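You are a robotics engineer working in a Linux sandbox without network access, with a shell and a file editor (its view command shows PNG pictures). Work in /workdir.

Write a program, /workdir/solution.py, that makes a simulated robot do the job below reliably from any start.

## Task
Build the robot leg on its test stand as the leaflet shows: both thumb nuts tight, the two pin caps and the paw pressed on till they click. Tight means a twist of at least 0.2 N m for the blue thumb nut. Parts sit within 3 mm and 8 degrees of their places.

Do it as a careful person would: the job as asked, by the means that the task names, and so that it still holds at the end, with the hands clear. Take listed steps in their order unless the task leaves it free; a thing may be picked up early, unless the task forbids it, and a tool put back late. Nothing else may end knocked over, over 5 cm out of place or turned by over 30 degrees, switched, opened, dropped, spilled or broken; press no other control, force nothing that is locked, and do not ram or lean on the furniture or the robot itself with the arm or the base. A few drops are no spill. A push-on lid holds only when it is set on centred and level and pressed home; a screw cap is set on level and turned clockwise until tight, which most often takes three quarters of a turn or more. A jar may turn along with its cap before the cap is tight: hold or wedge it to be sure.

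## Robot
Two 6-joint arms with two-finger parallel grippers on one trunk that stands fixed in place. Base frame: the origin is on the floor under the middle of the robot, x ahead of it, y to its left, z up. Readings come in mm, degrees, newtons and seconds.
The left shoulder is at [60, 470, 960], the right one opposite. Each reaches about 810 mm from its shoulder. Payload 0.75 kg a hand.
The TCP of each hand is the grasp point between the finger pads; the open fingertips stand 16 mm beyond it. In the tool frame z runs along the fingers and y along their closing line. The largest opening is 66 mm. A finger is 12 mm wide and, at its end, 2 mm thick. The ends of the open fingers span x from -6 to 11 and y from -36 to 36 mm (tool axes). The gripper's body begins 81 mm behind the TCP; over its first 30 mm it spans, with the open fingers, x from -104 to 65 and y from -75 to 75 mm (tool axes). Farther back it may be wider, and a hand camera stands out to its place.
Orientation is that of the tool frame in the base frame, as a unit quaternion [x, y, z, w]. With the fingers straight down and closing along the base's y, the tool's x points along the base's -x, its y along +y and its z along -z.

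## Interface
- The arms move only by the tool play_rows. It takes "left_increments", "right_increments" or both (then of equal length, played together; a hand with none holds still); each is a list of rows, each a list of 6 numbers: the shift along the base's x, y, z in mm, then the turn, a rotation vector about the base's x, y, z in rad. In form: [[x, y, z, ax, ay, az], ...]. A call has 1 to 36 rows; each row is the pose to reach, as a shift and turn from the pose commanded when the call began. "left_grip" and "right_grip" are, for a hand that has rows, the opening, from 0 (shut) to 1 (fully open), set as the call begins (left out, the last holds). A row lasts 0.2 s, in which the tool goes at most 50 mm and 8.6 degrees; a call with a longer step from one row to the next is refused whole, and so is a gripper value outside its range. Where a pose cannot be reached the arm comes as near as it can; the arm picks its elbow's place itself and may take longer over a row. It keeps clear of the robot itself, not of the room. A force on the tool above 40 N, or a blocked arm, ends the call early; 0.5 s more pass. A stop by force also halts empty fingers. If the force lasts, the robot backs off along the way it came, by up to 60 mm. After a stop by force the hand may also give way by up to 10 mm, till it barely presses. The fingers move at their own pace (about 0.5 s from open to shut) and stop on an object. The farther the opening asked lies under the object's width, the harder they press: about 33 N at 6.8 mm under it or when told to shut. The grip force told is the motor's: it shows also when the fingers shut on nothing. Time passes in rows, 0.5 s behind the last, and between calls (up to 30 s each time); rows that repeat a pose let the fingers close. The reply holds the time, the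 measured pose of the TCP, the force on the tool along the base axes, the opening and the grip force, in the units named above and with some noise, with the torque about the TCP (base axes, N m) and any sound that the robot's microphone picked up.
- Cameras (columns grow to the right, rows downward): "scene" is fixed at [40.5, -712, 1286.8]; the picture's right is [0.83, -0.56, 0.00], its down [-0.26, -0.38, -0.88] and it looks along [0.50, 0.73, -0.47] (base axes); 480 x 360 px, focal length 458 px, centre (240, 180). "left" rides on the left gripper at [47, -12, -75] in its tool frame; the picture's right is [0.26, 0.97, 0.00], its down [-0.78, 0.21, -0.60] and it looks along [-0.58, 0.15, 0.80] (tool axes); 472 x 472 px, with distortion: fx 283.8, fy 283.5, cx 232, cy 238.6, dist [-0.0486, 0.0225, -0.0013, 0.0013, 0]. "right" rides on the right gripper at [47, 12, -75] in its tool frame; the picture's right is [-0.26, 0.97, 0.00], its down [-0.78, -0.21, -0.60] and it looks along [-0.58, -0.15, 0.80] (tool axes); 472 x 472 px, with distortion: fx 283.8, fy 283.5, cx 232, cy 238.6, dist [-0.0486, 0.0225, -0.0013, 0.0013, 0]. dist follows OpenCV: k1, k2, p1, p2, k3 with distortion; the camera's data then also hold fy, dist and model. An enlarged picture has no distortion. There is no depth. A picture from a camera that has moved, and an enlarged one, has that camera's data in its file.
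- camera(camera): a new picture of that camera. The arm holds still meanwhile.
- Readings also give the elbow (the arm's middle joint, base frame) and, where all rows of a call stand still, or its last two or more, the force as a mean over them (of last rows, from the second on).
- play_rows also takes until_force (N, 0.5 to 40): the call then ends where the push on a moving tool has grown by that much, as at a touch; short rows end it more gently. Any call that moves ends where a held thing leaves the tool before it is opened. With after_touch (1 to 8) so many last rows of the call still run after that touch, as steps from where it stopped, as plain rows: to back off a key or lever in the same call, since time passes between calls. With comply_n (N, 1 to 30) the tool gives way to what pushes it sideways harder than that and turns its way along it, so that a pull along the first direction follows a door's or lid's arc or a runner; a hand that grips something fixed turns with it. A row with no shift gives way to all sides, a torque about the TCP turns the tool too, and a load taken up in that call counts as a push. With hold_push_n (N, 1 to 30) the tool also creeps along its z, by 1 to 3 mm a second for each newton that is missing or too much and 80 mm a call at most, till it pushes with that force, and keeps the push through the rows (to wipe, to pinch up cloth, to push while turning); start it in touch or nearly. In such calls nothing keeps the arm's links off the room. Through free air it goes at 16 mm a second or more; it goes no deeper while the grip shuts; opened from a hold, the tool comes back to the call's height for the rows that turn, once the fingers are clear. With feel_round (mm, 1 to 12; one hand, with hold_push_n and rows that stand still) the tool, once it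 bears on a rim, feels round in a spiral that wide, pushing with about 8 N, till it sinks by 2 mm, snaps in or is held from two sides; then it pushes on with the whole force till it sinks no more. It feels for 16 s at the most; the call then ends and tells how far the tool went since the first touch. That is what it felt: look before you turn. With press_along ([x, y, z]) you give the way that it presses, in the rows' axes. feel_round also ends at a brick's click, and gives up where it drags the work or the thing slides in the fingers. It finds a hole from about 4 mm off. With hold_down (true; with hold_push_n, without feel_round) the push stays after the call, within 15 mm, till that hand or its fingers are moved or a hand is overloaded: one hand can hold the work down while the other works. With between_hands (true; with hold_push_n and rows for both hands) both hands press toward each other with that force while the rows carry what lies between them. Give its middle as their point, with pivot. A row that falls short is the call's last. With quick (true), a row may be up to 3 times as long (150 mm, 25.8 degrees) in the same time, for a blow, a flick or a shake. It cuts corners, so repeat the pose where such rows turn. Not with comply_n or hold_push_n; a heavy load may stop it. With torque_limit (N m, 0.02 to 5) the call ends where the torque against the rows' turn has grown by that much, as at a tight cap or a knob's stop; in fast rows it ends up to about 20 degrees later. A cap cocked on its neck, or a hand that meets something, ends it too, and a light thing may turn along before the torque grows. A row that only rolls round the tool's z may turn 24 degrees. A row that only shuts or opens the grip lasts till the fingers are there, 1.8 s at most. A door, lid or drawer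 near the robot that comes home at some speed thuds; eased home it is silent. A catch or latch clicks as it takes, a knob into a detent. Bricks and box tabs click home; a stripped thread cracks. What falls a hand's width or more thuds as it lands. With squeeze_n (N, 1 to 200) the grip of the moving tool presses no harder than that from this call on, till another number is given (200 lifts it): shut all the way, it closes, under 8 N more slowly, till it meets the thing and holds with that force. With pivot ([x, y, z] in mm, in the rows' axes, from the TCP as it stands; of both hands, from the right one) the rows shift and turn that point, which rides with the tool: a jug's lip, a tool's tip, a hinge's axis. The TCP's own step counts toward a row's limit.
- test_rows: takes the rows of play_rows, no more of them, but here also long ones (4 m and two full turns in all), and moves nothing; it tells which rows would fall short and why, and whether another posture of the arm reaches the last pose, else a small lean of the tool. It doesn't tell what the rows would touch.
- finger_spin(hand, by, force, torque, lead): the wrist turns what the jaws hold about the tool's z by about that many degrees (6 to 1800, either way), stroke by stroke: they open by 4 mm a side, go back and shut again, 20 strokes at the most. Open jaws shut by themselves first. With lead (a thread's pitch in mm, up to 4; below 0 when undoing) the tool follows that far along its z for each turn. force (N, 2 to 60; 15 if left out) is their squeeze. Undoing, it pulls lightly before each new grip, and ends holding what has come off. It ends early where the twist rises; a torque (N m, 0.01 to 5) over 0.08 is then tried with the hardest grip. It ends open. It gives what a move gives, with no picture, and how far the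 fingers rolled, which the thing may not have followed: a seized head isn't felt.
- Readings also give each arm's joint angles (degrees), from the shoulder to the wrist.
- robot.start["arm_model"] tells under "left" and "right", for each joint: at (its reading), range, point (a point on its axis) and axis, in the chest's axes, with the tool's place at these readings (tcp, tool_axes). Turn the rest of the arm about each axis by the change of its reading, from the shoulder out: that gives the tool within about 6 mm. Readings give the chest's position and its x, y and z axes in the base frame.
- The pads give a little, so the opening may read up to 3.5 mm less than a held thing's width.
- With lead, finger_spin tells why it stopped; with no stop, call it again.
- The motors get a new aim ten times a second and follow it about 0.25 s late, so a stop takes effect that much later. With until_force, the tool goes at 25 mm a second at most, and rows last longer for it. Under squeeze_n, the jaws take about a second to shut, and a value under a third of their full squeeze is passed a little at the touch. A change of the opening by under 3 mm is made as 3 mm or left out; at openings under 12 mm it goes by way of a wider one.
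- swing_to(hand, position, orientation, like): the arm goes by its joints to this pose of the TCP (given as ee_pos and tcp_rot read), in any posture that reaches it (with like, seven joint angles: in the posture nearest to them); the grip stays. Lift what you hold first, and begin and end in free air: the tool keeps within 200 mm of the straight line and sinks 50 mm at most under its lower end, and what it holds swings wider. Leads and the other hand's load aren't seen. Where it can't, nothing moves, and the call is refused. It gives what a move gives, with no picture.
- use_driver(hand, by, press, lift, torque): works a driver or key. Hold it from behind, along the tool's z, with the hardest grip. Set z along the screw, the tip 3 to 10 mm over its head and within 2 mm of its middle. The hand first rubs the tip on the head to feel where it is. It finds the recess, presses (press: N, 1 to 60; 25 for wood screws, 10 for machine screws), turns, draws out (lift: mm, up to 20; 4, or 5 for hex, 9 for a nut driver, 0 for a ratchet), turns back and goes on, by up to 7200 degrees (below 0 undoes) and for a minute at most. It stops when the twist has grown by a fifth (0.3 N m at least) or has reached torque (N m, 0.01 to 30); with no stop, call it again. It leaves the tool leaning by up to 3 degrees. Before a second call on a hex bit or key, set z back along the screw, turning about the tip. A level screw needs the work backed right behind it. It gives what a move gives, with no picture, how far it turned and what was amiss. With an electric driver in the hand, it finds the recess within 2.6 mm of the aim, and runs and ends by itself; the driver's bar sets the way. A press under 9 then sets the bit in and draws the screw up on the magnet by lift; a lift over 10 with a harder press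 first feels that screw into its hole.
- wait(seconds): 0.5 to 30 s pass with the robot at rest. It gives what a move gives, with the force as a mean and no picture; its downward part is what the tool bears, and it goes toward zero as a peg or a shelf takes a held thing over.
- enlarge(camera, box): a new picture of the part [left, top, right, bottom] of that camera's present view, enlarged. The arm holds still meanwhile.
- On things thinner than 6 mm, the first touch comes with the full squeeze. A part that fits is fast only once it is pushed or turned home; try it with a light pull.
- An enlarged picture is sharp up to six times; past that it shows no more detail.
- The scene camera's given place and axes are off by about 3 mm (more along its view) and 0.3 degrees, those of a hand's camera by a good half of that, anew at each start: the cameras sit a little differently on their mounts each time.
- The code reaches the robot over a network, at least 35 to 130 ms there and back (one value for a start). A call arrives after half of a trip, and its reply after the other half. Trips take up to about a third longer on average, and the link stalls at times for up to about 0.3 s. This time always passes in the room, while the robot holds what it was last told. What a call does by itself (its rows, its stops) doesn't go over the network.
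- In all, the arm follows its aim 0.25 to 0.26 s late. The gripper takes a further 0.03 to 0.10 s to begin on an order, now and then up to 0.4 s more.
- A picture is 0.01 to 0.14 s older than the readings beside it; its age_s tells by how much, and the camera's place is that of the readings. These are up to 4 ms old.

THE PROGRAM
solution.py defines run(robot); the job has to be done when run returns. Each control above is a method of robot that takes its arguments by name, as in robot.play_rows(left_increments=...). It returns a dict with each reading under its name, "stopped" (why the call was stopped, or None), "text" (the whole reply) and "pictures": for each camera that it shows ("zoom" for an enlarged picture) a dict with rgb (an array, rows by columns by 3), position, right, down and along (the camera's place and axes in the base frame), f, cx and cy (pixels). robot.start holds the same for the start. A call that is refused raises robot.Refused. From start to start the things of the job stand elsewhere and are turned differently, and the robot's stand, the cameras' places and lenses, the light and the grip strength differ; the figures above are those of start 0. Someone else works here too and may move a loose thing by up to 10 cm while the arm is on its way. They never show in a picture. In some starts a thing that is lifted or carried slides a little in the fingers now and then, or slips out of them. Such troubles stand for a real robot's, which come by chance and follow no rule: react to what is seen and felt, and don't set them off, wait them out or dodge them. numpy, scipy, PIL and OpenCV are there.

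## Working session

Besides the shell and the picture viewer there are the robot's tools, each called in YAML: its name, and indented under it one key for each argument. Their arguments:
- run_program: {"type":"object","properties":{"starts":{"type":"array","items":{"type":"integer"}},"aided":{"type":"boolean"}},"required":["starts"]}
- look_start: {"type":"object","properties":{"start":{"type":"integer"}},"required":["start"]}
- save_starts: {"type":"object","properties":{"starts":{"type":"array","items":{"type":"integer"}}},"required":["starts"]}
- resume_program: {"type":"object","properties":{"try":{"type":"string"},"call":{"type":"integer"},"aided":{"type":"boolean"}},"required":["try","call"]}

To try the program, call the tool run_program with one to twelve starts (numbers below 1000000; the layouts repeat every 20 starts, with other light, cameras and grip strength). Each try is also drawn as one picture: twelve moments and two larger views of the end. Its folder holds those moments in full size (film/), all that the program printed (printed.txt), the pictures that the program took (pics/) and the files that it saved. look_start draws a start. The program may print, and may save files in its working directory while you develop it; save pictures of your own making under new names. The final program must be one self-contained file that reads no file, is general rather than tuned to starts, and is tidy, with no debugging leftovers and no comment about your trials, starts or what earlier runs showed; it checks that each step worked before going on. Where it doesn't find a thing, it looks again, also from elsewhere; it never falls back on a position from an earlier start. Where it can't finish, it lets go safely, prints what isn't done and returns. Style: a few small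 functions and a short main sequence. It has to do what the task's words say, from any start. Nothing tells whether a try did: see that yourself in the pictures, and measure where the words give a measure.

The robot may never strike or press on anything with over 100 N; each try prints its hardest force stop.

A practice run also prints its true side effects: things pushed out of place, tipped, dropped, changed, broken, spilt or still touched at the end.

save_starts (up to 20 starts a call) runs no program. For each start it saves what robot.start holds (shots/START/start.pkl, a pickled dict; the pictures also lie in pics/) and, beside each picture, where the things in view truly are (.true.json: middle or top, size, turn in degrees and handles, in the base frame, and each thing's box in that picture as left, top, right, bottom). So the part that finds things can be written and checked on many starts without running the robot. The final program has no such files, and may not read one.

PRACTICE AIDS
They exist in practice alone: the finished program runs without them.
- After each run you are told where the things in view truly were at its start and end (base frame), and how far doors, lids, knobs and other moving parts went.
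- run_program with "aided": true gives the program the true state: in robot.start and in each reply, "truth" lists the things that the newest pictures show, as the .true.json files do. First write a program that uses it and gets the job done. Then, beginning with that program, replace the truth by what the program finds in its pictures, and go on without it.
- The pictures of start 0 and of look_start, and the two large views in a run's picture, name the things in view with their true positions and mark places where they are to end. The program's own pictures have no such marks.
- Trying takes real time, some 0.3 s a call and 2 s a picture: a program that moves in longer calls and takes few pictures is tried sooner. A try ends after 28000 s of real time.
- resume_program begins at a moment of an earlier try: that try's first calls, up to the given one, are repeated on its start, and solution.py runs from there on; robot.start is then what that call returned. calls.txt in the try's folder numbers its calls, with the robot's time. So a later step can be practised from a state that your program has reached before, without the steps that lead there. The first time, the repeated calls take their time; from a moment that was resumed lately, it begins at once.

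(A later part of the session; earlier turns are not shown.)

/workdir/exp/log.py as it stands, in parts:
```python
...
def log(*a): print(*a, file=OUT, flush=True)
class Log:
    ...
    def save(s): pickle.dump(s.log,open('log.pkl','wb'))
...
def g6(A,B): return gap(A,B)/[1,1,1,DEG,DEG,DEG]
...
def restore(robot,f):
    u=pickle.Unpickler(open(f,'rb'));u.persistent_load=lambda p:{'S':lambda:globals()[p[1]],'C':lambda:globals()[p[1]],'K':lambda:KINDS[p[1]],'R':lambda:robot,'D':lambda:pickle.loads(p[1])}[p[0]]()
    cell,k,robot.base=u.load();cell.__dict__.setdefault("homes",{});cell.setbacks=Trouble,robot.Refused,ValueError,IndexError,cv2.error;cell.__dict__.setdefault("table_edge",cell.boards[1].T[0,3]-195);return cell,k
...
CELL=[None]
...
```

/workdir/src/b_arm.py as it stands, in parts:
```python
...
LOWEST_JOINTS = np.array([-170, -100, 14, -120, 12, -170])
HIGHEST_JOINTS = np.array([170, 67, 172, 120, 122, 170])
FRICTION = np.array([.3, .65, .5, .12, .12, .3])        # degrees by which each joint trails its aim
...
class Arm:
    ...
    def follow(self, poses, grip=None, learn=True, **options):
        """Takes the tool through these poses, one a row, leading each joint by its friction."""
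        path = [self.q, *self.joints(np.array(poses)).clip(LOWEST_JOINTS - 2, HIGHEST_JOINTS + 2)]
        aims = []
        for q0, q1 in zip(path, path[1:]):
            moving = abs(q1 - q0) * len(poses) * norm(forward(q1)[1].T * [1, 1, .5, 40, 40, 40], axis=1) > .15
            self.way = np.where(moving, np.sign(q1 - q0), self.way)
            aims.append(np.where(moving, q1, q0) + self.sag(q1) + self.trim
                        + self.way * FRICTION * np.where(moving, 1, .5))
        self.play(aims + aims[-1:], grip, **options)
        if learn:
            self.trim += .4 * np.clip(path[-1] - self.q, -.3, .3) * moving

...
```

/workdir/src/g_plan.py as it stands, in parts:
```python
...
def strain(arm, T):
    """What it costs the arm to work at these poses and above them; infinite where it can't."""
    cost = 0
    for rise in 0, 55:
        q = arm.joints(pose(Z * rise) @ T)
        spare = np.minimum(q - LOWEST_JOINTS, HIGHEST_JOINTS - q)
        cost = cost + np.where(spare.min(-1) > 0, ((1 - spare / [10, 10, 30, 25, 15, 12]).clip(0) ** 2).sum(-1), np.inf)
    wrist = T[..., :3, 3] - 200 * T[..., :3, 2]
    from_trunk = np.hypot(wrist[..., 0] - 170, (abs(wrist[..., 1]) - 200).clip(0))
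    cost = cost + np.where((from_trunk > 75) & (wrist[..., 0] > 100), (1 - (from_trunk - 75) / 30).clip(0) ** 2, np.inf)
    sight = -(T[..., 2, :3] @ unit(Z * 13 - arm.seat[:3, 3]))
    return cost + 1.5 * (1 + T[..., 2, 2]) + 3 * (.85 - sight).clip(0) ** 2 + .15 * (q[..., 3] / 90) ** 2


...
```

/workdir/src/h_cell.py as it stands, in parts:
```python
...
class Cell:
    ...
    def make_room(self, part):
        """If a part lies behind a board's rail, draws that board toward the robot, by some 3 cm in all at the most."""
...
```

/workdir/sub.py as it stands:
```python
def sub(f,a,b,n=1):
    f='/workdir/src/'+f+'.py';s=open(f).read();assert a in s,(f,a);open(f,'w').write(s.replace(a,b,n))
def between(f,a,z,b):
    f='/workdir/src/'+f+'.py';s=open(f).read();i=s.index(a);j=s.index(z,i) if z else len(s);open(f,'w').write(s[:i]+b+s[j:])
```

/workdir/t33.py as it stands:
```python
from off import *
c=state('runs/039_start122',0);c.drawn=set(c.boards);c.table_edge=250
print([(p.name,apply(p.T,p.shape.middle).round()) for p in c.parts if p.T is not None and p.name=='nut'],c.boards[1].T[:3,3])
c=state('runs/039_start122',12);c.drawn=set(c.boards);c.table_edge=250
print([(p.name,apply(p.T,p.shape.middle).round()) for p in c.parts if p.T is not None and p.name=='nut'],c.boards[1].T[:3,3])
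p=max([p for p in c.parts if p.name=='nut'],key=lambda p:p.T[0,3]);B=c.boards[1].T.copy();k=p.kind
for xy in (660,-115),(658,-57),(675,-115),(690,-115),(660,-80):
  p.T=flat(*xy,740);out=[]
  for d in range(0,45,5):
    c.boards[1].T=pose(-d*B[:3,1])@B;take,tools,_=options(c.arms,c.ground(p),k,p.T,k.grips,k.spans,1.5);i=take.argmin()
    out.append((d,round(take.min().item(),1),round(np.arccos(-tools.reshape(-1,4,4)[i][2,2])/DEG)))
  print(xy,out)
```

run_program:
  starts: [160]
  aided: true

```text
start 160: the program ran to its end; ended at 13 s after 7 calls; force stops 0; side effects: none; picture: runs/056_start160/film.png
truly, at the start (base frame, mm): leg test stand middle [461.0, 93.0, 782.0], turned 134.0 degrees; dark thigh frame middle [396.0, 402.0, 776.0], turned -91.0 degrees; purple knee servo middle [420.0, -99.0, 773.0], turned 33.0 degrees; orange crank middle [543.0, -198.0, 761.0], turned -101.0 degrees; small knee bearing middle [411.0, -228.0, 754.0], turned -95.0 degrees; small knee bearing middle [556.0, -109.0, 754.0], turned 81.0 degrees; pale shin middle [586.0, 397.0, 765.0], turned -51.0 degrees; orange link rod middle [454.0, 401.0, 762.0], turned -91.0 degrees; aluminium spacer middle [495.0, -124.0, 761.0], turned 29.0 degrees; aluminium spacer middle [344.0, -158.0, 747.0], turned 90.0 degrees; white thigh cover middle [510.0, 401.0, 762.0], turned -91.0 degrees; white pin cap middle [487.0, -261.0, 756.0], turned -2.0 degrees; white pin cap middle [403.0, -312.0, 756.0], turned 71.0 degrees; blue thumb nut middle [658.0, -57.0, 747.0], turned -80.0 degrees; blue thumb nut middle [662.0, -259.0, 747.0], turned 18.0 degrees; black rubber paw middle [450.0, -329.0, 756.0], turned -151.0 degrees
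truly, at the end (base frame, mm): leg test stand middle [461.0, 93.0, 782.0], turned 134.0 degrees; dark thigh frame middle [396.0, 402.0, 776.0], turned -91.0 degrees; purple knee servo middle [420.0, -99.0, 773.0], turned 33.0 degrees; orange crank middle [543.0, -198.0, 761.0], turned -101.0 degrees; small knee bearing middle [411.0, -228.0, 754.0], turned -95.0 degrees; small knee bearing middle [556.0, -109.0, 754.0], turned 81.0 degrees; pale shin middle [586.0, 397.0, 765.0], turned -51.0 degrees; orange link rod middle [454.0, 401.0, 762.0], turned -91.0 degrees; aluminium spacer middle [495.0, -124.0, 761.0], turned 29.0 degrees; aluminium spacer middle [344.0, -158.0, 747.0], turned 90.0 degrees; white thigh cover middle [510.0, 401.0, 762.0], turned -91.0 degrees; white pin cap middle [487.0, -261.0, 756.0], turned -2.0 degrees; white pin cap middle [403.0, -312.0, 756.0], turned 71.0 degrees; blue thumb nut middle [658.0, -57.0, 747.0], turned -80.0 degrees; blue thumb nut middle [662.0, -259.0, 747.0], turned 18.0 degrees; black rubber paw middle [450.0, -329.0, 756.0], turned -151.0 degrees
50 -1.6 [15.1 49.6 16.6 -0.1 79.9  0.5] 50.3 [-5.0, -1.2, -0.5] [ 690. -300. 1064.]
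66 -1.6 [15.2 65.4 17.  -0.2 79.4  0.4] 65.5 [-5.6, -1.4, 0.9] [ 694. -298.  880.]
68 -1.6 [15.2 67.6 16.9 -0.2 79.6  0.4] 68.1 [-5.1, -0.4, 1.9] [ 691. -299.  856.]
69 -1.6 [15.2 69.  16.  -0.1 80.2  0.4] 69.8 [-4.6, -1.2, 1.3] [ 689. -299.  845.]
69.5 -1.6 [15.2 69.9 15.8 -0.1 79.8  0.4] 70.3 [1.7, 0.8, 0.9] [ 689. -299.  836.]
70 -1.6 [15.2 71.  14.  -0.1 81.2  0.3] 70.5 [-4.8, -0.9, 1.6] [ 687. -300.  833.]
70.7 -1.6 [15.2 71.1 17.5 -0.1 79.3  0.3] 70.8 [-3.5, -0.7, -0.9] [ 683. -301.  813.]
```

```bash
cd /workdir; cat > e.py <<'E'
from sub import *
sub('b_arm','[170, 67, 172','[170, 69.5, 172')
sub('b_arm','LOWEST_JOINTS - 2, HIGHEST_JOINTS + 2','LOWEST_JOINTS - 2, HIGHEST_JOINTS + 1')
sub('g_plan','[10, 10, 30, 25, 15, 12]','[10, 14, 30, 25, 15, 12]')
E
python e.py; python t36.py | head -5; python t33.py | tail -5
```

```text
[659.07 -60.23 747.89] [ 505.14 -198.18  740.  ] [-138.61  153.33    0.44] [array([682.5,  98. , 740. ])]
0 [(-15, 1.1, 40), (-10, 1.4, 40), (-5, 1.8, 40), (0, 3.2, 50), (5, 3.4, 50), (10, inf, 180), (15, inf, 180), (20, inf, 180), (25, inf, 180), (30, inf, 180)]
14 [(-15, 1.1, 40), (-10, 1.4, 40), (-5, 1.8, 40), (0, 3.7, 50), (5, 3.7, 50), (10, 3.7, 50), (15, inf, 180), (20, inf, 180), (25, inf, 180), (30, inf, 180)]
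22 [(-15, 1.1, 40), (-10, 1.4, 40), (-5, 2.2, 40), (0, 3.7, 50), (5, 3.7, 50), (10, 3.7, 50), (15, inf, 180), (20, inf, 180), (25, inf, 180), (30, inf, 180)]
27 [(-15, 1.1, 40), (-10, 1.4, 40), (-5, 1.8, 40), (0, 3.7, 50), (5, 3.7, 50), (10, 3.7, 50), (15, inf, 180), (20, inf, 180), (25, inf, 180), (30, inf, 180)]
(660, -115) [(0, inf, 180), (5, 3.5, 40), (10, 2.2, 40), (15, 1.4, 40), (20, 0.8, 40), (25, 0.6, 40), (30, 0.6, 40), (35, 0.6, 40), (40, 0.6, 40)]
(658, -57) [(0, 2.7, 40), (5, 2.0, 40), (10, 2.8, 40), (15, 2.7, 40), (20, 3.5, 40), (25, 2.7, 40), (30, 2.7, 40), (35, 2.0, 40), (40, 1.8, 40)]
(675, -115) [(0, 1.9, 40), (5, 1.2, 40), (10, 1.0, 40), (15, 1.0, 40), (20, 0.9, 40), (25, 0.9, 40), (30, 0.9, 40), (35, 0.9, 40), (40, 0.9, 40)]
(690, -115) [(0, 2.8, 40), (5, 2.4, 40), (10, 2.2, 40), (15, 2.2, 40), (20, 2.2, 40), (25, 2.2, 40), (30, 2.2, 40), (35, 2.2, 40), (40, 2.2, 40)]
(660, -80) [(0, inf, 180), (5, inf, 180), (10, 3.1, 40), (15, 2.6, 40), (20, 1.6, 40), (25, 1.5, 40), (30, 1.3, 40), (35, 1.2, 40), (40, 1.0, 40)]
```

```bash
cd /workdir; grep "STATE 12" runs/039_start122/out.txt; cat > exp/draw.py <<'E'

RESUME='/workdir/runs/039_start122/state12.pkl'
def run(robot):
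    robot=ROBOT[0]=Log(robot);cv2.setNumThreads(1)
    cell,k=restore(robot,RESUME);CELL[0]=cell;B=cell.boards[1].T.copy()
    for _ in range(4):
        p=max([p for p in cell.parts if p.name=='nut'],key=lambda p:p.T[0,3]);cell.make_room(p);log('BOARD',g6(cell.boards[1].T,B))
    robot.save()
E
./mk draw
```

```text
STATE 12 call 812 t 1482 cpu 425
```

resume_program:
  try: "039_start122"
  call: 812
  aided: true

```text
start 122: the program ran to its end; ended at 2484 s after 176 calls; force stops 0; side effects: none; picture: runs/057_start122/film.png
truly, at the start (base frame, mm): leg test stand middle [469.0, 107.0, 782.0], turned -42.0 degrees; dark thigh frame middle [406.0, 435.0, 776.0], turned -97.0 degrees; purple knee servo middle [375.0, -156.0, 773.0], turned 160.0 degrees; orange crank middle [478.0, -230.0, 761.0], turned -8.0 degrees; small knee bearing middle [557.0, -130.0, 754.0], turned 56.0 degrees; small knee bearing middle [470.0, -72.0, 754.0], turned -118.0 degrees; pale shin middle [594.0, 410.0, 765.0], turned -57.0 degrees; orange link rod middle [463.0, 427.0, 762.0], turned -97.0 degrees; aluminium spacer middle [351.0, -201.0, 750.0], turned -53.0 degrees; aluminium spacer middle [376.0, -238.0, 761.0], turned 100.0 degrees; white thigh cover middle [519.0, 421.0, 762.0], turned -97.0 degrees; white pin cap middle [504.0, -163.0, 756.0], turned 49.0 degrees; white pin cap middle [341.0, -293.0, 745.0], turned -89.0 degrees; blue thumb nut middle [660.0, -115.0, 747.0], turned -135.0 degrees; blue thumb nut middle [571.0, -258.0, 758.0], turned -85.0 degrees; black rubber paw middle [422.0, -327.0, 756.0], turned -143.0 degrees
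truly, at the end (base frame, mm): leg test stand middle [469.0, 107.0, 782.0], turned -42.0 degrees; dark thigh frame middle [451.0, 145.0, 795.0], turned -42.0 degrees; purple knee servo middle [420.0, 173.0, 781.0], turned -42.0 degrees; orange crank middle [431.0, 178.0, 805.0], turned -40.0 degrees; small knee bearing middle [513.0, 90.0, 800.0], turned -158.0 degrees; pale shin middle [525.0, 51.0, 802.0], turned -41.0 degrees; orange link rod middle [478.0, 155.0, 806.0], turned -42.0 degrees; aluminium spacer middle [468.0, 129.0, 796.0], turned 25.0 degrees; aluminium spacer middle [389.0, 200.0, 796.0], turned 103.0 degrees; white thigh cover middle [451.0, 145.0, 809.0], turned -42.0 degrees; white pin cap middle [435.0, 193.0, 815.0], turned 82.0 degrees; white pin cap middle [520.0, 117.0, 815.0], turned -33.0 degrees; blue thumb nut middle [660.0, -115.0, 747.0], turned -135.0 degrees; blue thumb nut middle [543.0, -261.0, 758.0], turned -86.0 degrees; black rubber paw middle [419.0, -326.0, 757.0], turned -146.0 degrees; leg fittings board middle [478.0, -196.0, 753.0], turned -92.0 degrees
```

```bash
cd /workdir; grep "BOARD\|drawn\|touch" runs/057_start122/out.txt
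```

```text
  touch right 30 [-0.1  0.3  3.6 -0.1 -0.   0.1]
  drawn [-28.   -6.5   8.7   0.3  -1.5  -0.7] [11.3, 2.1, 0.0]
BOARD [-15.4  -1.1   0.    0.    0.   -1.2]
  touch right 20 [-2.3 -1.5  0.7 -0.2  0.7  0. ]
  drawn [-22.6  -5.7   6.5   0.5  -0.9  -0.6] [12.6, 2.7, -0.9]
BOARD [-27.3  -1.7   0.    0.    0.   -2.2]
BOARD [-27.3  -1.7   0.    0.    0.   -2.2]
BOARD [-27.3  -1.7   0.    0.    0.   -2.2]
```

```bash
cd /workdir; python final.py; cp solution.py final_058.py
```

```text
unused [('run', 1742), ('_', 646)]
undefined set()
1753 lines; >120: 0 max 120
```

run_program:
  starts: [164,165,166,167,168,182]

```text
start 164: the program ran to its end; ended at 2657 s after 1048 calls; force stops 0; side effects: none; picture: runs/058_start164/film.png
truly, at the start (base frame, mm): leg test stand middle [470.0, 60.0, 782.0], turned -86.0 degrees; dark thigh frame middle [351.0, 363.0, 776.0], turned -93.0 degrees; purple knee servo middle [380.0, -218.0, 773.0], turned -167.0 degrees; orange crank middle [374.0, -264.0, 761.0], turned -87.0 degrees; small knee bearing middle [492.0, -307.0, 754.0], turned -158.0 degrees; small knee bearing middle [341.0, -112.0, 743.0], turned -8.0 degrees; pale shin middle [540.0, 351.0, 765.0], turned -53.0 degrees; orange link rod middle [409.0, 359.0, 762.0], turned -93.0 degrees; aluminium spacer middle [383.0, -111.0, 747.0], turned 7.0 degrees; aluminium spacer middle [363.0, -77.0, 750.0], turned 112.0 degrees; white thigh cover middle [465.0, 357.0, 762.0], turned -93.0 degrees; white pin cap middle [494.0, -265.0, 756.0], turned -98.0 degrees; white pin cap middle [470.0, -356.0, 756.0], turned 109.0 degrees; blue thumb nut middle [595.0, -97.0, 747.0], turned -84.0 degrees; blue thumb nut middle [529.0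, -151.0, 758.0], turned 95.0 degrees; black rubber paw middle [384.0, -328.0, 760.0], turned 61.0 degrees
truly, at the end (base frame, mm): leg test stand middle [470.0, 60.0, 782.0], turned -86.0 degrees; dark thigh frame middle [485.0, 100.0, 795.0], turned -86.0 degrees; purple knee servo middle [482.0, 141.0, 781.0], turned -86.0 degrees; small knee bearing middle [491.0, 16.0, 789.0], turned 153.0 degrees; pale shin middle [472.0, -20.0, 802.0], turned -87.0 degrees; orange link rod middle [512.0, 87.0, 806.0], turned 94.0 degrees; aluminium spacer middle [487.0, 76.0, 796.0], turned 87.0 degrees; aluminium spacer middle [480.0, 183.0, 796.0], turned -95.0 degrees; white thigh cover middle [485.0, 99.0, 809.0], turned -86.0 degrees; white pin cap middle [507.0, 145.0, 815.0], turned -37.0 degrees; white pin cap middle [516.0, 29.0, 815.0], turned 3.0 degrees; blue thumb nut middle [479.0, 183.0, 819.0], turned -101.0 degrees; blue thumb nut middle [486.0, 76.0, 819.0], turned 35.0 degrees; black rubber paw middle [431.0, -64.0, 812.0], turned 23.0 degrees; leg frame board middle [453.0, 357.0, 753.0], turned -93.0 degrees

start 165: the program ran to its end; ended at 3013 s after 1149 calls; force stops 0; side effects: none; picture: runs/058_start165/film.png
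truly, at the start (base frame, mm): leg test stand middle [505.0, 104.0, 782.0], turned -89.0 degrees; dark thigh frame middle [406.0, 431.0, 776.0], turned -100.0 degrees; purple knee servo middle [368.0, -187.0, 773.0], turned 176.0 degrees; orange crank middle [428.0, -260.0, 761.0], turned 0.0 degrees; small knee bearing middle [351.0, -59.0, 743.0], turned 138.0 degrees; small knee bearing middle [474.0, -105.0, 754.0], turned 26.0 degrees; pale shin middle [593.0, 395.0, 765.0], turned -60.0 degrees; orange link rod middle [463.0, 420.0, 762.0], turned -100.0 degrees; aluminium spacer middle [553.0, -48.0, 747.0], turned -176.0 degrees; aluminium spacer middle [563.0, -256.0, 761.0], turned -40.0 degrees; white thigh cover middle [519.0, 411.0, 762.0], turned -100.0 degrees; white pin cap middle [523.0, -205.0, 756.0], turned 176.0 degrees; white pin cap middle [549.0, -301.0, 756.0], turned -56.0 degrees; blue thumb nut middle [673.0, -144.0, 747.0], turned 72.0 degrees; blue thumb nut middle [659.0, -259.0, 747.0], turned -19.0 degrees; black rubber paw middle [483.0, -330.0, 755.0], turned 27.0 degrees
truly, at the end (base frame, mm): leg test stand middle [504.0, 106.0, 782.0], turned -88.0 degrees; dark thigh frame middle [519.0, 145.0, 795.0], turned -88.0 degrees; purple knee servo middle [518.0, 186.0, 781.0], turned -87.0 degrees; small knee bearing middle [522.0, 62.0, 800.0], turned 154.0 degrees; small knee bearing middle [522.0, 62.0, 789.0], turned 123.0 degrees; pale shin middle [503.0, 27.0, 802.0], turned -87.0 degrees; orange link rod middle [544.0, 133.0, 806.0], turned 92.0 degrees; aluminium spacer middle [520.0, 121.0, 796.0], turned -94.0 degrees; aluminium spacer middle [517.0, 228.0, 796.0], turned -81.0 degrees; white thigh cover middle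 [519.0, 145.0, 809.0], turned -88.0 degrees; white pin cap middle [542.0, 191.0, 815.0], turned 100.0 degrees; white pin cap middle [547.0, 76.0, 815.0], turned 122.0 degrees; blue thumb nut middle [520.0, 121.0, 819.0], turned -67.0 degrees; blue thumb nut middle [517.0, 228.0, 819.0], turned 26.0 degrees; black rubber paw middle [462.0, -18.0, 812.0], turned 160.0 degrees; leg frame board middle [507.0, 413.0, 753.0], turned -100.0 degrees

start 166: the program ran to its end; ended at 2855 s after 1084 calls; force stops 0; side effects: none; picture: runs/058_start166/film.png
truly, at the start (base frame, mm): leg test stand middle [450.0, 103.0, 782.0], turned 171.0 degrees; dark thigh frame middle [353.0, 346.0, 776.0], turned -90.0 degrees; purple knee servo middle [479.0, -304.0, 773.0], turned 139.0 degrees; orange crank middle [334.0, -294.0, 761.0], turned -176.0 degrees; small knee bearing middle [349.0, -71.0, 743.0], turned 158.0 degrees; small knee bearing middle [437.0, -109.0, 743.0], turned -93.0 degrees; pale shin middle [543.0, 343.0, 765.0], turned -50.0 degrees; orange link rod middle [411.0, 345.0, 762.0], turned -90.0 degrees; aluminium spacer middle [322.0, -219.0, 761.0], turned 102.0 degrees; aluminium spacer middle [483.0, -99.0, 747.0], turned -1.0 degrees; white thigh cover middle [467.0, 346.0, 762.0], turned -90.0 degrees; white pin cap middle [450.0, -177.0, 756.0], turned -90.0 degrees; white pin cap middle [433.0, -353.0, 756.0], turned 93.0 degrees; blue thumb nut middle [547.0, -190.0, 758.0], turned 31.0 degrees; blue thumb nut middle [544.0, -356.0, 758.0], turned 104.0 degrees; black rubber paw middle [372.0, -366.0, 760.0], turned -170.0 degrees
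truly, at the end (base frame, mm): leg test stand middle [450.0, 103.0, 782.0], turned 170.0 degrees; dark thigh frame middle [486.0, 80.0, 795.0], turned 170.0 degrees; purple knee servo middle [527.0, 73.0, 781.0], turned 170.0 degrees; orange crank middle [519.0, 63.0, 805.0], turned 169.0 degrees; small knee bearing middle [403.0, 94.0, 789.0], turned 50.0 degrees; small knee bearing middle [403.0, 94.0, 800.0], turned -131.0 degrees; pale shin middle [372.0, 121.0, 802.0], turned 170.0 degrees; orange link rod middle [466.0, 57.0, 806.0], turned 170.0 degrees; aluminium spacer middle [568.0, 66.0, 796.0], turned 9.0 degrees; white thigh cover middle [486.0, 80.0, 809.0], turned 170.0 degrees; white pin cap middle [410.0, 67.0, 815.0], turned 178.0 degrees; white pin cap middle [523.0, 48.0, 815.0], turned -85.0 degrees; blue thumb nut middle [462.0, 84.0, 819.0], turned -27.0 degrees; blue thumb nut middle [568.0, 66.0, 819.0], turned 68.0 degrees; black rubber paw middle [339.0, 171.0, 812.0], turned 86.0 degrees; leg frame board middle [455.0, 345.0, 753.0], turned -90.0 degrees

start 167: the program ran to its end; ended at 2674 s after 1027 calls; force stops 0; side effects: none; picture: runs/058_start167/film.png
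truly, at the start (base frame, mm): leg test stand middle [391.0, 108.0, 782.0], turned -86.0 degrees; dark thigh frame middle [303.0, 396.0, 776.0], turned -90.0 degrees; purple knee servo middle [384.0, -127.0, 773.0], turned -29.0 degrees; orange crank middle [314.0, -86.0, 761.0], turned 137.0 degrees; small knee bearing middle [368.0, -196.0, 754.0], turned -126.0 degrees; pale shin middle [493.0, 393.0, 765.0], turned -50.0 degrees; orange link rod middle [361.0, 395.0, 762.0], turned -90.0 degrees; aluminium spacer middle [279.0, -256.0, 761.0], turned -25.0 degrees; white thigh cover middle [417.0, 396.0, 762.0], turned -90.0 degrees; white pin cap middle [443.0, -128.0, 756.0], turned 104.0 degrees; white pin cap middle [348.0, -309.0, 756.0], turned -106.0 degrees; blue thumb nut middle [501.0, -107.0, 758.0], turned -102.0 degrees; blue thumb nut middle [477.0, -303.0, 758.0], turned -90.0 degrees; black rubber paw middle [275.0, -301.0, 760.0], turned 73.0 degrees; leg fittings board middle [395.0, -199.0, 753.0], turned -91.0 degrees; leg leaflet middle [680.0, 68.0, 873.0], turned -92.0 degrees
truly, at the end (base frame, mm): leg test stand middle [391.0, 109.0, 782.0], turned -86.0 degrees; dark thigh frame middle [405.0, 149.0, 795.0], turned -86.0 degrees; purple knee servo middle [402.0, 191.0, 781.0], turned -86.0 degrees; orange crank middle [414.0, 186.0, 805.0], turned -86.0 degrees; small knee bearing middle [411.0, 66.0, 800.0], turned 56.0 degrees; pale shin middle [393.0, 29.0, 802.0], turned -85.0 degrees; orange link rod middle [431.0, 137.0, 806.0], turned 94.0 degrees; aluminium spacer middle [407.0, 125.0, 796.0], turned 164.0 degrees; aluminium spacer middle [399.0, 232.0, 796.0], turned -165.0 degrees; white thigh cover middle [405.0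, 149.0, 809.0], turned -86.0 degrees; white pin cap middle [427.0, 194.0, 815.0], turned 87.0 degrees; white pin cap middle [435.0, 80.0, 815.0], turned 39.0 degrees; blue thumb nut middle [407.0, 126.0, 819.0], turned -55.0 degrees; blue thumb nut middle [399.0, 232.0, 819.0], turned 8.0 degrees; black rubber paw middle [354.0, -17.0, 812.0], turned 152.0 degrees; leg frame board middle [405.0, 395.0, 753.0], turned -90.0 degrees

start 168: the program ran to its end; ended at 3192 s after 1275 calls; force stops 0; side effects: none; picture: runs/058_start168/film.png
truly, at the start (base frame, mm): leg test stand middle [420.0, 67.0, 782.0], turned -166.0 degrees; dark thigh frame middle [353.0, 346.0, 776.0], turned -90.0 degrees; purple knee servo middle [492.0, -303.0, 773.0], turned 165.0 degrees; orange crank middle [453.0, -112.0, 758.0], turned -66.0 degrees; small knee bearing middle [316.0, -78.0, 743.0], turned 146.0 degrees; small knee bearing middle [368.0, -64.0, 743.0], turned -85.0 degrees; pale shin middle [543.0, 343.0, 765.0], turned -50.0 degrees; orange link rod middle [411.0, 345.0, 762.0], turned -90.0 degrees; aluminium spacer middle [299.0, -227.0, 750.0], turned -178.0 degrees; aluminium spacer middle [513.0, -112.0, 750.0], turned -103.0 degrees; white thigh cover middle [467.0, 346.0, 762.0], turned -90.0 degrees; white pin cap middle [393.0, -167.0, 756.0], turned -132.0 degrees; white pin cap middle [334.0, -315.0, 756.0], turned 0.0 degrees; blue thumb nut middle [616.0, -209.0, 747.0], turned -90.0 degrees; blue thumb nut middle [624.0, -256.0, 747.0], turned -52.0 degrees; black rubber paw middle [358.0, -384.0, 754.0], turned -22.0 degrees
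truly, at the end (base frame, mm): leg test stand middle [422.0, 69.0, 782.0], turned -165.0 degrees; dark thigh frame middle [463.0, 62.0, 795.0], turned -165.0 degrees; purple knee servo middle [503.0, 73.0, 781.0], turned -165.0 degrees; orange crank middle [501.0, 61.0, 805.0], turned -165.0 degrees; small knee bearing middle [382.0, 41.0, 789.0], turned -14.0 degrees; small knee bearing middle [382.0, 41.0, 800.0], turned 162.0 degrees; pale shin middle [343.0, 53.0, 802.0], turned -165.0 degrees; orange link rod middle [456.0, 35.0, 806.0], turned -165.0 degrees; aluminium spacer middle [544.0, 83.0, 796.0], turned 100.0 degrees; white thigh cover middle [463.0, 61.0, 809.0], turned -165.0 degrees; white pin cap middle [400.0, 20.0, 815.0], turned -111.0 degrees; white pin cap middle [512.0, 49.0, 815.0], turned 176.0 degrees; blue thumb nut middle [544.0, 83.0, 819.0], turned -41.0 degrees; blue thumb nut middle [440.0, 56.0, 819.0], turned -156.0 degrees; black rubber paw middle [291.0, 83.0, 812.0], turned 143.0 degrees; leg frame board middle [455.0, 345.0, 753.0], turned -90.0 degrees
Trying again: the fingers missed the spacer.
Trying again: the nut is no longer where it was.

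start 182: the program ran to its end; ended at 3305 s after 1260 calls; force stops 0; side effects: none; picture: runs/058_start182/film.png
truly, at the start (base frame, mm): leg test stand middle [469.0, 107.0, 782.0], turned -42.0 degrees; dark thigh frame middle [406.0, 435.0, 776.0], turned -97.0 degrees; purple knee servo middle [375.0, -156.0, 773.0], turned 160.0 degrees; orange crank middle [478.0, -230.0, 761.0], turned -8.0 degrees; small knee bearing middle [557.0, -130.0, 754.0], turned 56.0 degrees; small knee bearing middle [470.0, -72.0, 754.0], turned -118.0 degrees; pale shin middle [594.0, 410.0, 765.0], turned -57.0 degrees; orange link rod middle [463.0, 427.0, 762.0], turned -97.0 degrees; aluminium spacer middle [351.0, -201.0, 750.0], turned -53.0 degrees; aluminium spacer middle [376.0, -238.0, 761.0], turned 100.0 degrees; white thigh cover middle [519.0, 421.0, 762.0], turned -97.0 degrees; white pin cap middle [504.0, -163.0, 756.0], turned 49.0 degrees; white pin cap middle [341.0, -293.0, 745.0], turned -89.0 degrees; blue thumb nut middle [660.0, -115.0, 747.0], turned -135.0 degrees; blue thumb nut middle [571.0, -258.0, 758.0], turned -85.0 degrees; black rubber paw middle [422.0, -327.0, 756.0], turned -143.0 degrees
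truly, at the end (base frame, mm): leg test stand middle [468.0, 108.0, 782.0], turned -42.0 degrees; dark thigh frame middle [452.0, 147.0, 795.0], turned -42.0 degrees; purple knee servo middle [421.0, 174.0, 781.0], turned -42.0 degrees; orange crank middle [433.0, 179.0, 805.0], turned -43.0 degrees; pale shin middle [525.0, 52.0, 802.0], turned -43.0 degrees; orange link rod middle [480.0, 156.0, 806.0], turned -42.0 degrees; aluminium spacer middle [469.0, 130.0, 796.0], turned -136.0 degrees; aluminium spacer middle [390.0, 202.0, 796.0], turned 90.0 degrees; white thigh cover middle [451.0, 146.0, 809.0], turned -42.0 degrees; white pin cap middle [437.0, 194.0, 815.0], turned 61.0 degrees; white pin cap middle [523.0, 117.0, 815.0], turned 50.0 degrees; blue thumb nut middle [390.0, 203.0, 819.0], turned 18.0 degrees; blue thumb nut middle [469.0, 131.0, 819.0], turned -45.0 degrees; black rubber paw middle [526.0, -9.0, 812.0], turned -14.0 degrees; leg frame board middle [507.0, 422.0, 753.0], turned -97.0 degrees
Trying again: no way to grip the nut as it lay.
```

```bash
cd /workdir; cmp solution.py final_058.py && echo same; wc solution.py; ls runs | tail -8
```

```text
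same
 1753 11910 92396 solution.py
056_start160
057_start122
058_start164
058_start165
058_start166
058_start167
058_start168
058_start182
```

run_program:
  starts: [169,170,171,172,173,174]

```text
start 169: the program ran to its end; ended at 3018 s after 1150 calls; force stops 0; side effects: none; picture: runs/059_start169/film.png
truly, at the start (base frame, mm): leg test stand middle [437.0, 15.0, 782.0], turned -1.0 degrees; dark thigh frame middle [350.0, 388.0, 776.0], turned -99.0 degrees; purple knee servo middle [410.0, -179.0, 773.0], turned -81.0 degrees; orange crank middle [328.0, -279.0, 761.0], turned 85.0 degrees; small knee bearing middle [470.0, -280.0, 754.0], turned 135.0 degrees; small knee bearing middle [302.0, -231.0, 743.0], turned -29.0 degrees; pale shin middle [537.0, 356.0, 765.0], turned -59.0 degrees; orange link rod middle [407.0, 379.0, 762.0], turned -99.0 degrees; aluminium spacer middle [513.0, -237.0, 761.0], turned -101.0 degrees; aluminium spacer middle [506.0, -276.0, 761.0], turned -87.0 degrees; white thigh cover middle [462.0, 370.0, 762.0], turned -99.0 degrees; white pin cap middle [408.0, -86.0, 745.0], turned -31.0 degrees; white pin cap middle [513.0, -383.0, 745.0], turned 124.0 degrees; blue thumb nut middle [538.0, -132.0, 758.0], turned 112.0 degrees; blue thumb nut middle [522.0, -334.0, 758.0], turned 32.0 degrees; black rubber paw middle [345.0, -340.0, 760.0], turned -153.0 degrees
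truly, at the end (base frame, mm): leg test stand middle [437.0, 16.0, 782.0], turned -2.0 degrees; dark thigh frame middle [399.0, 34.0, 795.0], turned -1.0 degrees; purple knee servo middle [357.0, 35.0, 781.0], turned -1.0 degrees; pale shin middle [516.0, 10.0, 802.0], turned -3.0 degrees; orange link rod middle [414.0, 60.0, 806.0], turned -1.0 degrees; aluminium spacer middle [315.0, 36.0, 796.0], turned 66.0 degrees; white thigh cover middle [399.0, 34.0, 809.0], turned -1.0 degrees; white pin cap middle [472.0, 59.0, 815.0], turned -136.0 degrees; white pin cap middle [357.0, 61.0, 815.0], turned -107.0 degrees; blue thumb nut middle [422.0, 34.0, 819.0], turned 96.0 degrees; blue thumb nut middle [315.0, 36.0, 819.0], turned 0.0 degrees; black rubber paw middle [556.0, -35.0, 812.0], turned 31.0 degrees; leg frame board middle [450.0, 372.0, 753.0], turned -99.0 degrees
Trying again: the left arm stopped: stopped in row 6 (left hand): the held thing left the tool; the commanded pose is now the measured one.
Trying again: the cap is no longer where it was.
Trying again: the right arm stopped: out of reach.

start 170: the program ran to its end; ended at 2605 s after 986 calls; force stops 0; side effects: none; picture: runs/059_start170/film.png
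truly, at the start (base frame, mm): leg test stand middle [395.0, 67.0, 782.0], turned -19.0 degrees; dark thigh frame middle [349.0, 331.0, 776.0], turned -87.0 degrees; purple knee servo middle [373.0, -251.0, 773.0], turned 39.0 degrees; orange crank middle [428.0, -169.0, 761.0], turned 34.0 degrees; small knee bearing middle [322.0, -89.0, 743.0], turned -21.0 degrees; small knee bearing middle [291.0, -177.0, 743.0], turned -170.0 degrees; pale shin middle [538.0, 338.0, 765.0], turned -47.0 degrees; orange link rod middle [407.0, 333.0, 762.0], turned -87.0 degrees; aluminium spacer middle [498.0, -265.0, 761.0], turned 23.0 degrees; aluminium spacer middle [501.0, -223.0, 761.0], turned -90.0 degrees; white thigh cover middle [463.0, 337.0, 762.0], turned -87.0 degrees; white pin cap middle [498.0, -146.0, 756.0], turned 126.0 degrees; white pin cap middle [545.0, -381.0, 745.0], turned 164.0 degrees; blue thumb nut middle [534.0, -102.0, 747.0], turned -51.0 degrees; blue thumb nut middle [639.0, -247.0, 747.0], turned 34.0 degrees; black rubber paw middle [364.0, -328.0, 760.0], turned 121.0 degrees
truly, at the end (base frame, mm): leg test stand middle [395.0, 67.0, 782.0], turned -19.0 degrees; dark thigh frame middle [363.0, 95.0, 795.0], turned -18.0 degrees; purple knee servo middle [324.0, 109.0, 781.0], turned -18.0 degrees; orange crank middle [332.0, 118.0, 805.0], turned -19.0 degrees; small knee bearing middle [443.0, 69.0, 800.0], turned -78.0 degrees; pale shin middle [468.0, 38.0, 802.0], turned -18.0 degrees; orange link rod middle [385.0, 115.0, 806.0], turned -18.0 degrees; aluminium spacer middle [386.0, 88.0, 796.0], turned -166.0 degrees; aluminium spacer middle [285.0, 122.0, 796.0], turned -12.0 degrees; white thigh cover middle [363.0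, 95.0, 809.0], turned -19.0 degrees; blue thumb nut middle [285.0, 122.0, 819.0], turned -137.0 degrees; blue thumb nut middle [386.0, 87.0, 819.0], turned 42.0 degrees; black rubber paw middle [495.0, -16.0, 812.0], turned -65.0 degrees; leg frame board middle [451.0, 336.0, 753.0], turned -87.0 degrees

start 171: the program ran to its end; ended at 3025 s after 1219 calls; force stops 0; side effects: none; picture: runs/059_start171/film.png
truly, at the start (base frame, mm): leg test stand middle [487.0, 150.0, 782.0], turned -82.0 degrees; dark thigh frame middle [353.0, 446.0, 776.0], turned -90.0 degrees; purple knee servo middle [453.0, -172.0, 773.0], turned -12.0 degrees; orange crank middle [489.0, -87.0, 761.0], turned 67.0 degrees; small knee bearing middle [328.0, 22.0, 743.0], turned -86.0 degrees; small knee bearing middle [378.0, -213.0, 754.0], turned 119.0 degrees; pale shin middle [543.0, 443.0, 765.0], turned -50.0 degrees; orange link rod middle [411.0, 445.0, 762.0], turned -90.0 degrees; aluminium spacer middle [371.0, -84.0, 761.0], turned -66.0 degrees; aluminium spacer middle [483.0, -214.0, 761.0], turned 140.0 degrees; white thigh cover middle [467.0, 446.0, 762.0], turned -90.0 degrees; white pin cap middle [323.0, -99.0, 756.0], turned 33.0 degrees; white pin cap middle [305.0, -253.0, 745.0], turned 89.0 degrees; blue thumb nut middle [576.0, -44.0, 758.0], turned -15.0 degrees; blue thumb nut middle [569.0, -243.0, 758.0], turned 138.0 degrees; black rubber paw middle [480.0, -312.0, 749.0], turned 94.0 degrees
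truly, at the end (base frame, mm): leg test stand middle [487.0, 150.0, 782.0], turned -82.0 degrees; dark thigh frame middle [498.0, 191.0, 795.0], turned -82.0 degrees; purple knee servo middle [492.0, 232.0, 781.0], turned -82.0 degrees; small knee bearing middle [510.0, 108.0, 800.0], turned 158.0 degrees; pale shin middle [494.0, 71.0, 802.0], turned -82.0 degrees; orange link rod middle [525.0, 180.0, 806.0], turned 98.0 degrees; aluminium spacer middle [502.0, 167.0, 796.0], turned 12.0 degrees; white thigh cover middle [498.0, 191.0, 809.0], turned -82.0 degrees; white pin cap middle [533.0, 123.0, 815.0], turned 84.0 degrees; white pin cap middle [516.0, 237.0, 815.0], turned -136.0 degrees; blue thumb nut middle [502.0, 168.0, 819.0], turned -61.0 degrees; blue thumb nut middle [486.0, 274.0, 819.0], turned -47.0 degrees; black rubber paw middle [458.0, 23.0, 812.0], turned -131.0 degrees; leg frame board middle [455.0, 445.0, 753.0], turned -90.0 degrees
Trying again: the paw is no longer where it was.

start 172: the program ran to its end; ended at 2470 s after 946 calls; force stops 0; side effects: none; picture: runs/059_start172/film.png
truly, at the start (base frame, mm): leg test stand middle [457.0, 69.0, 782.0], turned -22.0 degrees; dark thigh frame middle [354.0, 358.0, 776.0], turned -93.0 degrees; purple knee servo middle [334.0, -97.0, 762.0], turned -47.0 degrees; orange crank middle [304.0, -158.0, 758.0], turned 91.0 degrees; small knee bearing middle [372.0, -266.0, 754.0], turned -57.0 degrees; small knee bearing middle [426.0, -113.0, 749.0], turned -66.0 degrees; pale shin middle [543.0, 345.0, 765.0], turned -53.0 degrees; orange link rod middle [412.0, 354.0, 762.0], turned -93.0 degrees; aluminium spacer middle [299.0, -189.0, 747.0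], turned -95.0 degrees; aluminium spacer middle [353.0, -305.0, 761.0], turned -63.0 degrees; white thigh cover middle [468.0, 352.0, 762.0], turned -93.0 degrees; white pin cap middle [508.0, -180.0, 756.0], turned -19.0 degrees; white pin cap middle [350.0, -367.0, 756.0], turned -130.0 degrees; blue thumb nut middle [570.0, -205.0, 758.0], turned 137.0 degrees; blue thumb nut middle [624.0, -262.0, 747.0], turned -151.0 degrees; black rubber paw middle [443.0, -383.0, 755.0], turned -31.0 degrees
truly, at the end (base frame, mm): leg test stand middle [457.0, 69.0, 782.0], turned -23.0 degrees; dark thigh frame middle [428.0, 100.0, 795.0], turned -22.0 degrees; purple knee servo middle [389.0, 116.0, 781.0], turned -22.0 degrees; orange crank middle [398.0, 124.0, 805.0], turned -22.0 degrees; small knee bearing middle [505.0, 68.0, 800.0], turned -94.0 degrees; pale shin middle [529.0, 35.0, 802.0], turned -22.0 degrees; orange link rod middle [451.0, 118.0, 806.0], turned 158.0 degrees; aluminium spacer middle [450.0, 90.0, 796.0], turned -31.0 degrees; aluminium spacer middle [351.0, 131.0, 796.0], turned -162.0 degrees; white thigh cover middle [428.0, 99.0, 809.0], turned -22.0 degrees; white pin cap middle [504.0, 96.0, 815.0], turned -53.0 degrees; white pin cap middle [397.0, 139.0, 815.0], turned 85.0 degrees; blue thumb nut middle [450.0, 90.0, 819.0], turned 119.0 degrees; blue thumb nut middle [351.0, 131.0, 819.0], turned -108.0 degrees; black rubber paw middle [551.0, -20.0, 812.0], turned 82.0 degrees; leg frame board middle [456.0, 352.0, 753.0], turned -93.0 degrees

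start 173: the program ran to its end; ended at 3974 s after 1496 calls; force stops 0; side effects: none; picture: runs/059_start173/film.png
truly, at the start (base frame, mm): leg test stand middle [545.0, 35.0, 782.0], turned -168.0 degrees; dark thigh frame middle [448.0, 350.0, 776.0], turned -95.0 degrees; purple knee servo middle [511.0, -253.0, 773.0], turned 34.0 degrees; orange crank middle [395.0, -278.0, 756.0], turned -116.0 degrees; small knee bearing middle [590.0, -212.0, 754.0], turned 174.0 degrees; small knee bearing middle [471.0, -121.0, 754.0], turned -96.0 degrees; pale shin middle [636.0, 330.0, 765.0], turned -55.0 degrees; orange link rod middle [505.0, 344.0, 762.0], turned -95.0 degrees; aluminium spacer middle [574.0, -129.0, 761.0], turned 84.0 degrees; aluminium spacer middle [572.0, -257.0, 761.0], turned 151.0 degrees; white thigh cover middle [561.0, 340.0, 762.0], turned -95.0 degrees; white pin cap middle [386.0, -154.0, 745.0], turned 158.0 degrees; white pin cap middle [622.0, -384.0, 745.0], turned 96.0 degrees; blue thumb nut middle [653.0, -201.0, 758.0], turned 78.0 degrees; blue thumb nut middle [640.0, -245.0, 758.0], turned -90.0 degrees; black rubber paw middle [517.0, -366.0, 760.0], turned -101.0 degrees
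truly, at the end (base frame, mm): leg test stand middle [548.0, 38.0, 782.0], turned -167.0 degrees; dark thigh frame middle [589.0, 30.0, 795.0], turned -167.0 degrees; purple knee servo middle [629.0, 40.0, 781.0], turned -167.0 degrees; pale shin middle [469.0, 24.0, 802.0], turned -168.0 degrees; orange link rod middle [581.0, 2.0, 806.0], turned 14.0 degrees; aluminium spacer middle [670.0, 49.0, 796.0], turned 112.0 degrees; white thigh cover middle [589.0, 30.0, 809.0], turned -167.0 degrees; white pin cap middle [524.0, -12.0, 815.0], turned 95.0 degrees; white pin cap middle [637.0, 16.0, 815.0], turned -47.0 degrees; blue thumb nut middle [670.0, 49.0, 819.0], turned 54.0 degrees; blue thumb nut middle [566.0, 25.0, 819.0], turned -149.0 degrees; black rubber paw middle [419.0, 57.0, 812.0], turned 107.0 degrees

start 174: the program ran to its end; ended at 3068 s after 1208 calls; force stops 0; side effects: none; picture: runs/059_start174/film.png
truly, at the start (base frame, mm): leg test stand middle [515.0, 50.0, 782.0], turned -90.0 degrees; dark thigh frame middle [397.0, 338.0, 776.0], turned -89.0 degrees; purple knee servo middle [379.0, -82.0, 762.0], turned 28.0 degrees; orange crank middle [366.0, -281.0, 761.0], turned -173.0 degrees; small knee bearing middle [518.0, -249.0, 754.0], turned 2.0 degrees; small knee bearing middle [413.0, -132.0, 754.0], turned -90.0 degrees; pale shin middle [586.0, 337.0, 765.0], turned -49.0 degrees; orange link rod middle [455.0, 338.0, 762.0], turned -89.0 degrees; aluminium spacer middle [377.0, -133.0, 761.0], turned 122.0 degrees; aluminium spacer middle [553.0, -251.0, 761.0], turned 178.0 degrees; white thigh cover middle [511.0, 339.0, 762.0], turned -89.0 degrees; white pin cap middle [354.0,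 -229.0, 745.0], turned 155.0 degrees; white pin cap middle [614.0, -384.0, 745.0], turned 25.0 degrees; blue thumb nut middle [614.0, -111.0, 751.0], turned -66.0 degrees; blue thumb nut middle [593.0, -320.0, 758.0], turned -174.0 degrees; black rubber paw middle [401.0, -338.0, 760.0], turned -150.0 degrees
truly, at the end (base frame, mm): leg test stand middle [514.0, 51.0, 782.0], turned -90.0 degrees; dark thigh frame middle [531.0, 90.0, 795.0], turned -90.0 degrees; purple knee servo middle [531.0, 132.0, 781.0], turned -89.0 degrees; small knee bearing middle [531.0, 7.0, 800.0], turned -179.0 degrees; pale shin middle [510.0, -28.0, 802.0], turned -89.0 degrees; orange link rod middle [556.0, 76.0, 806.0], turned 90.0 degrees; aluminium spacer middle [530.0, 174.0, 796.0], turned 145.0 degrees; white thigh cover middle [531.0, 90.0, 809.0], turned -90.0 degrees; white pin cap middle [556.0, 19.0, 815.0], turned -156.0 degrees; white pin cap middle [555.0, 134.0, 815.0], turned 0.0 degrees; blue thumb nut middle [531.0, 67.0, 819.0], turned -137.0 degrees; blue thumb nut middle [530.0, 174.0, 819.0], turned 59.0 degrees; black rubber paw middle [468.0, -72.0, 812.0], turned -85.0 degrees; leg frame board middle [499.0, 338.0, 753.0], turned -89.0 degrees
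Trying again: the cap is no longer where it was.
```

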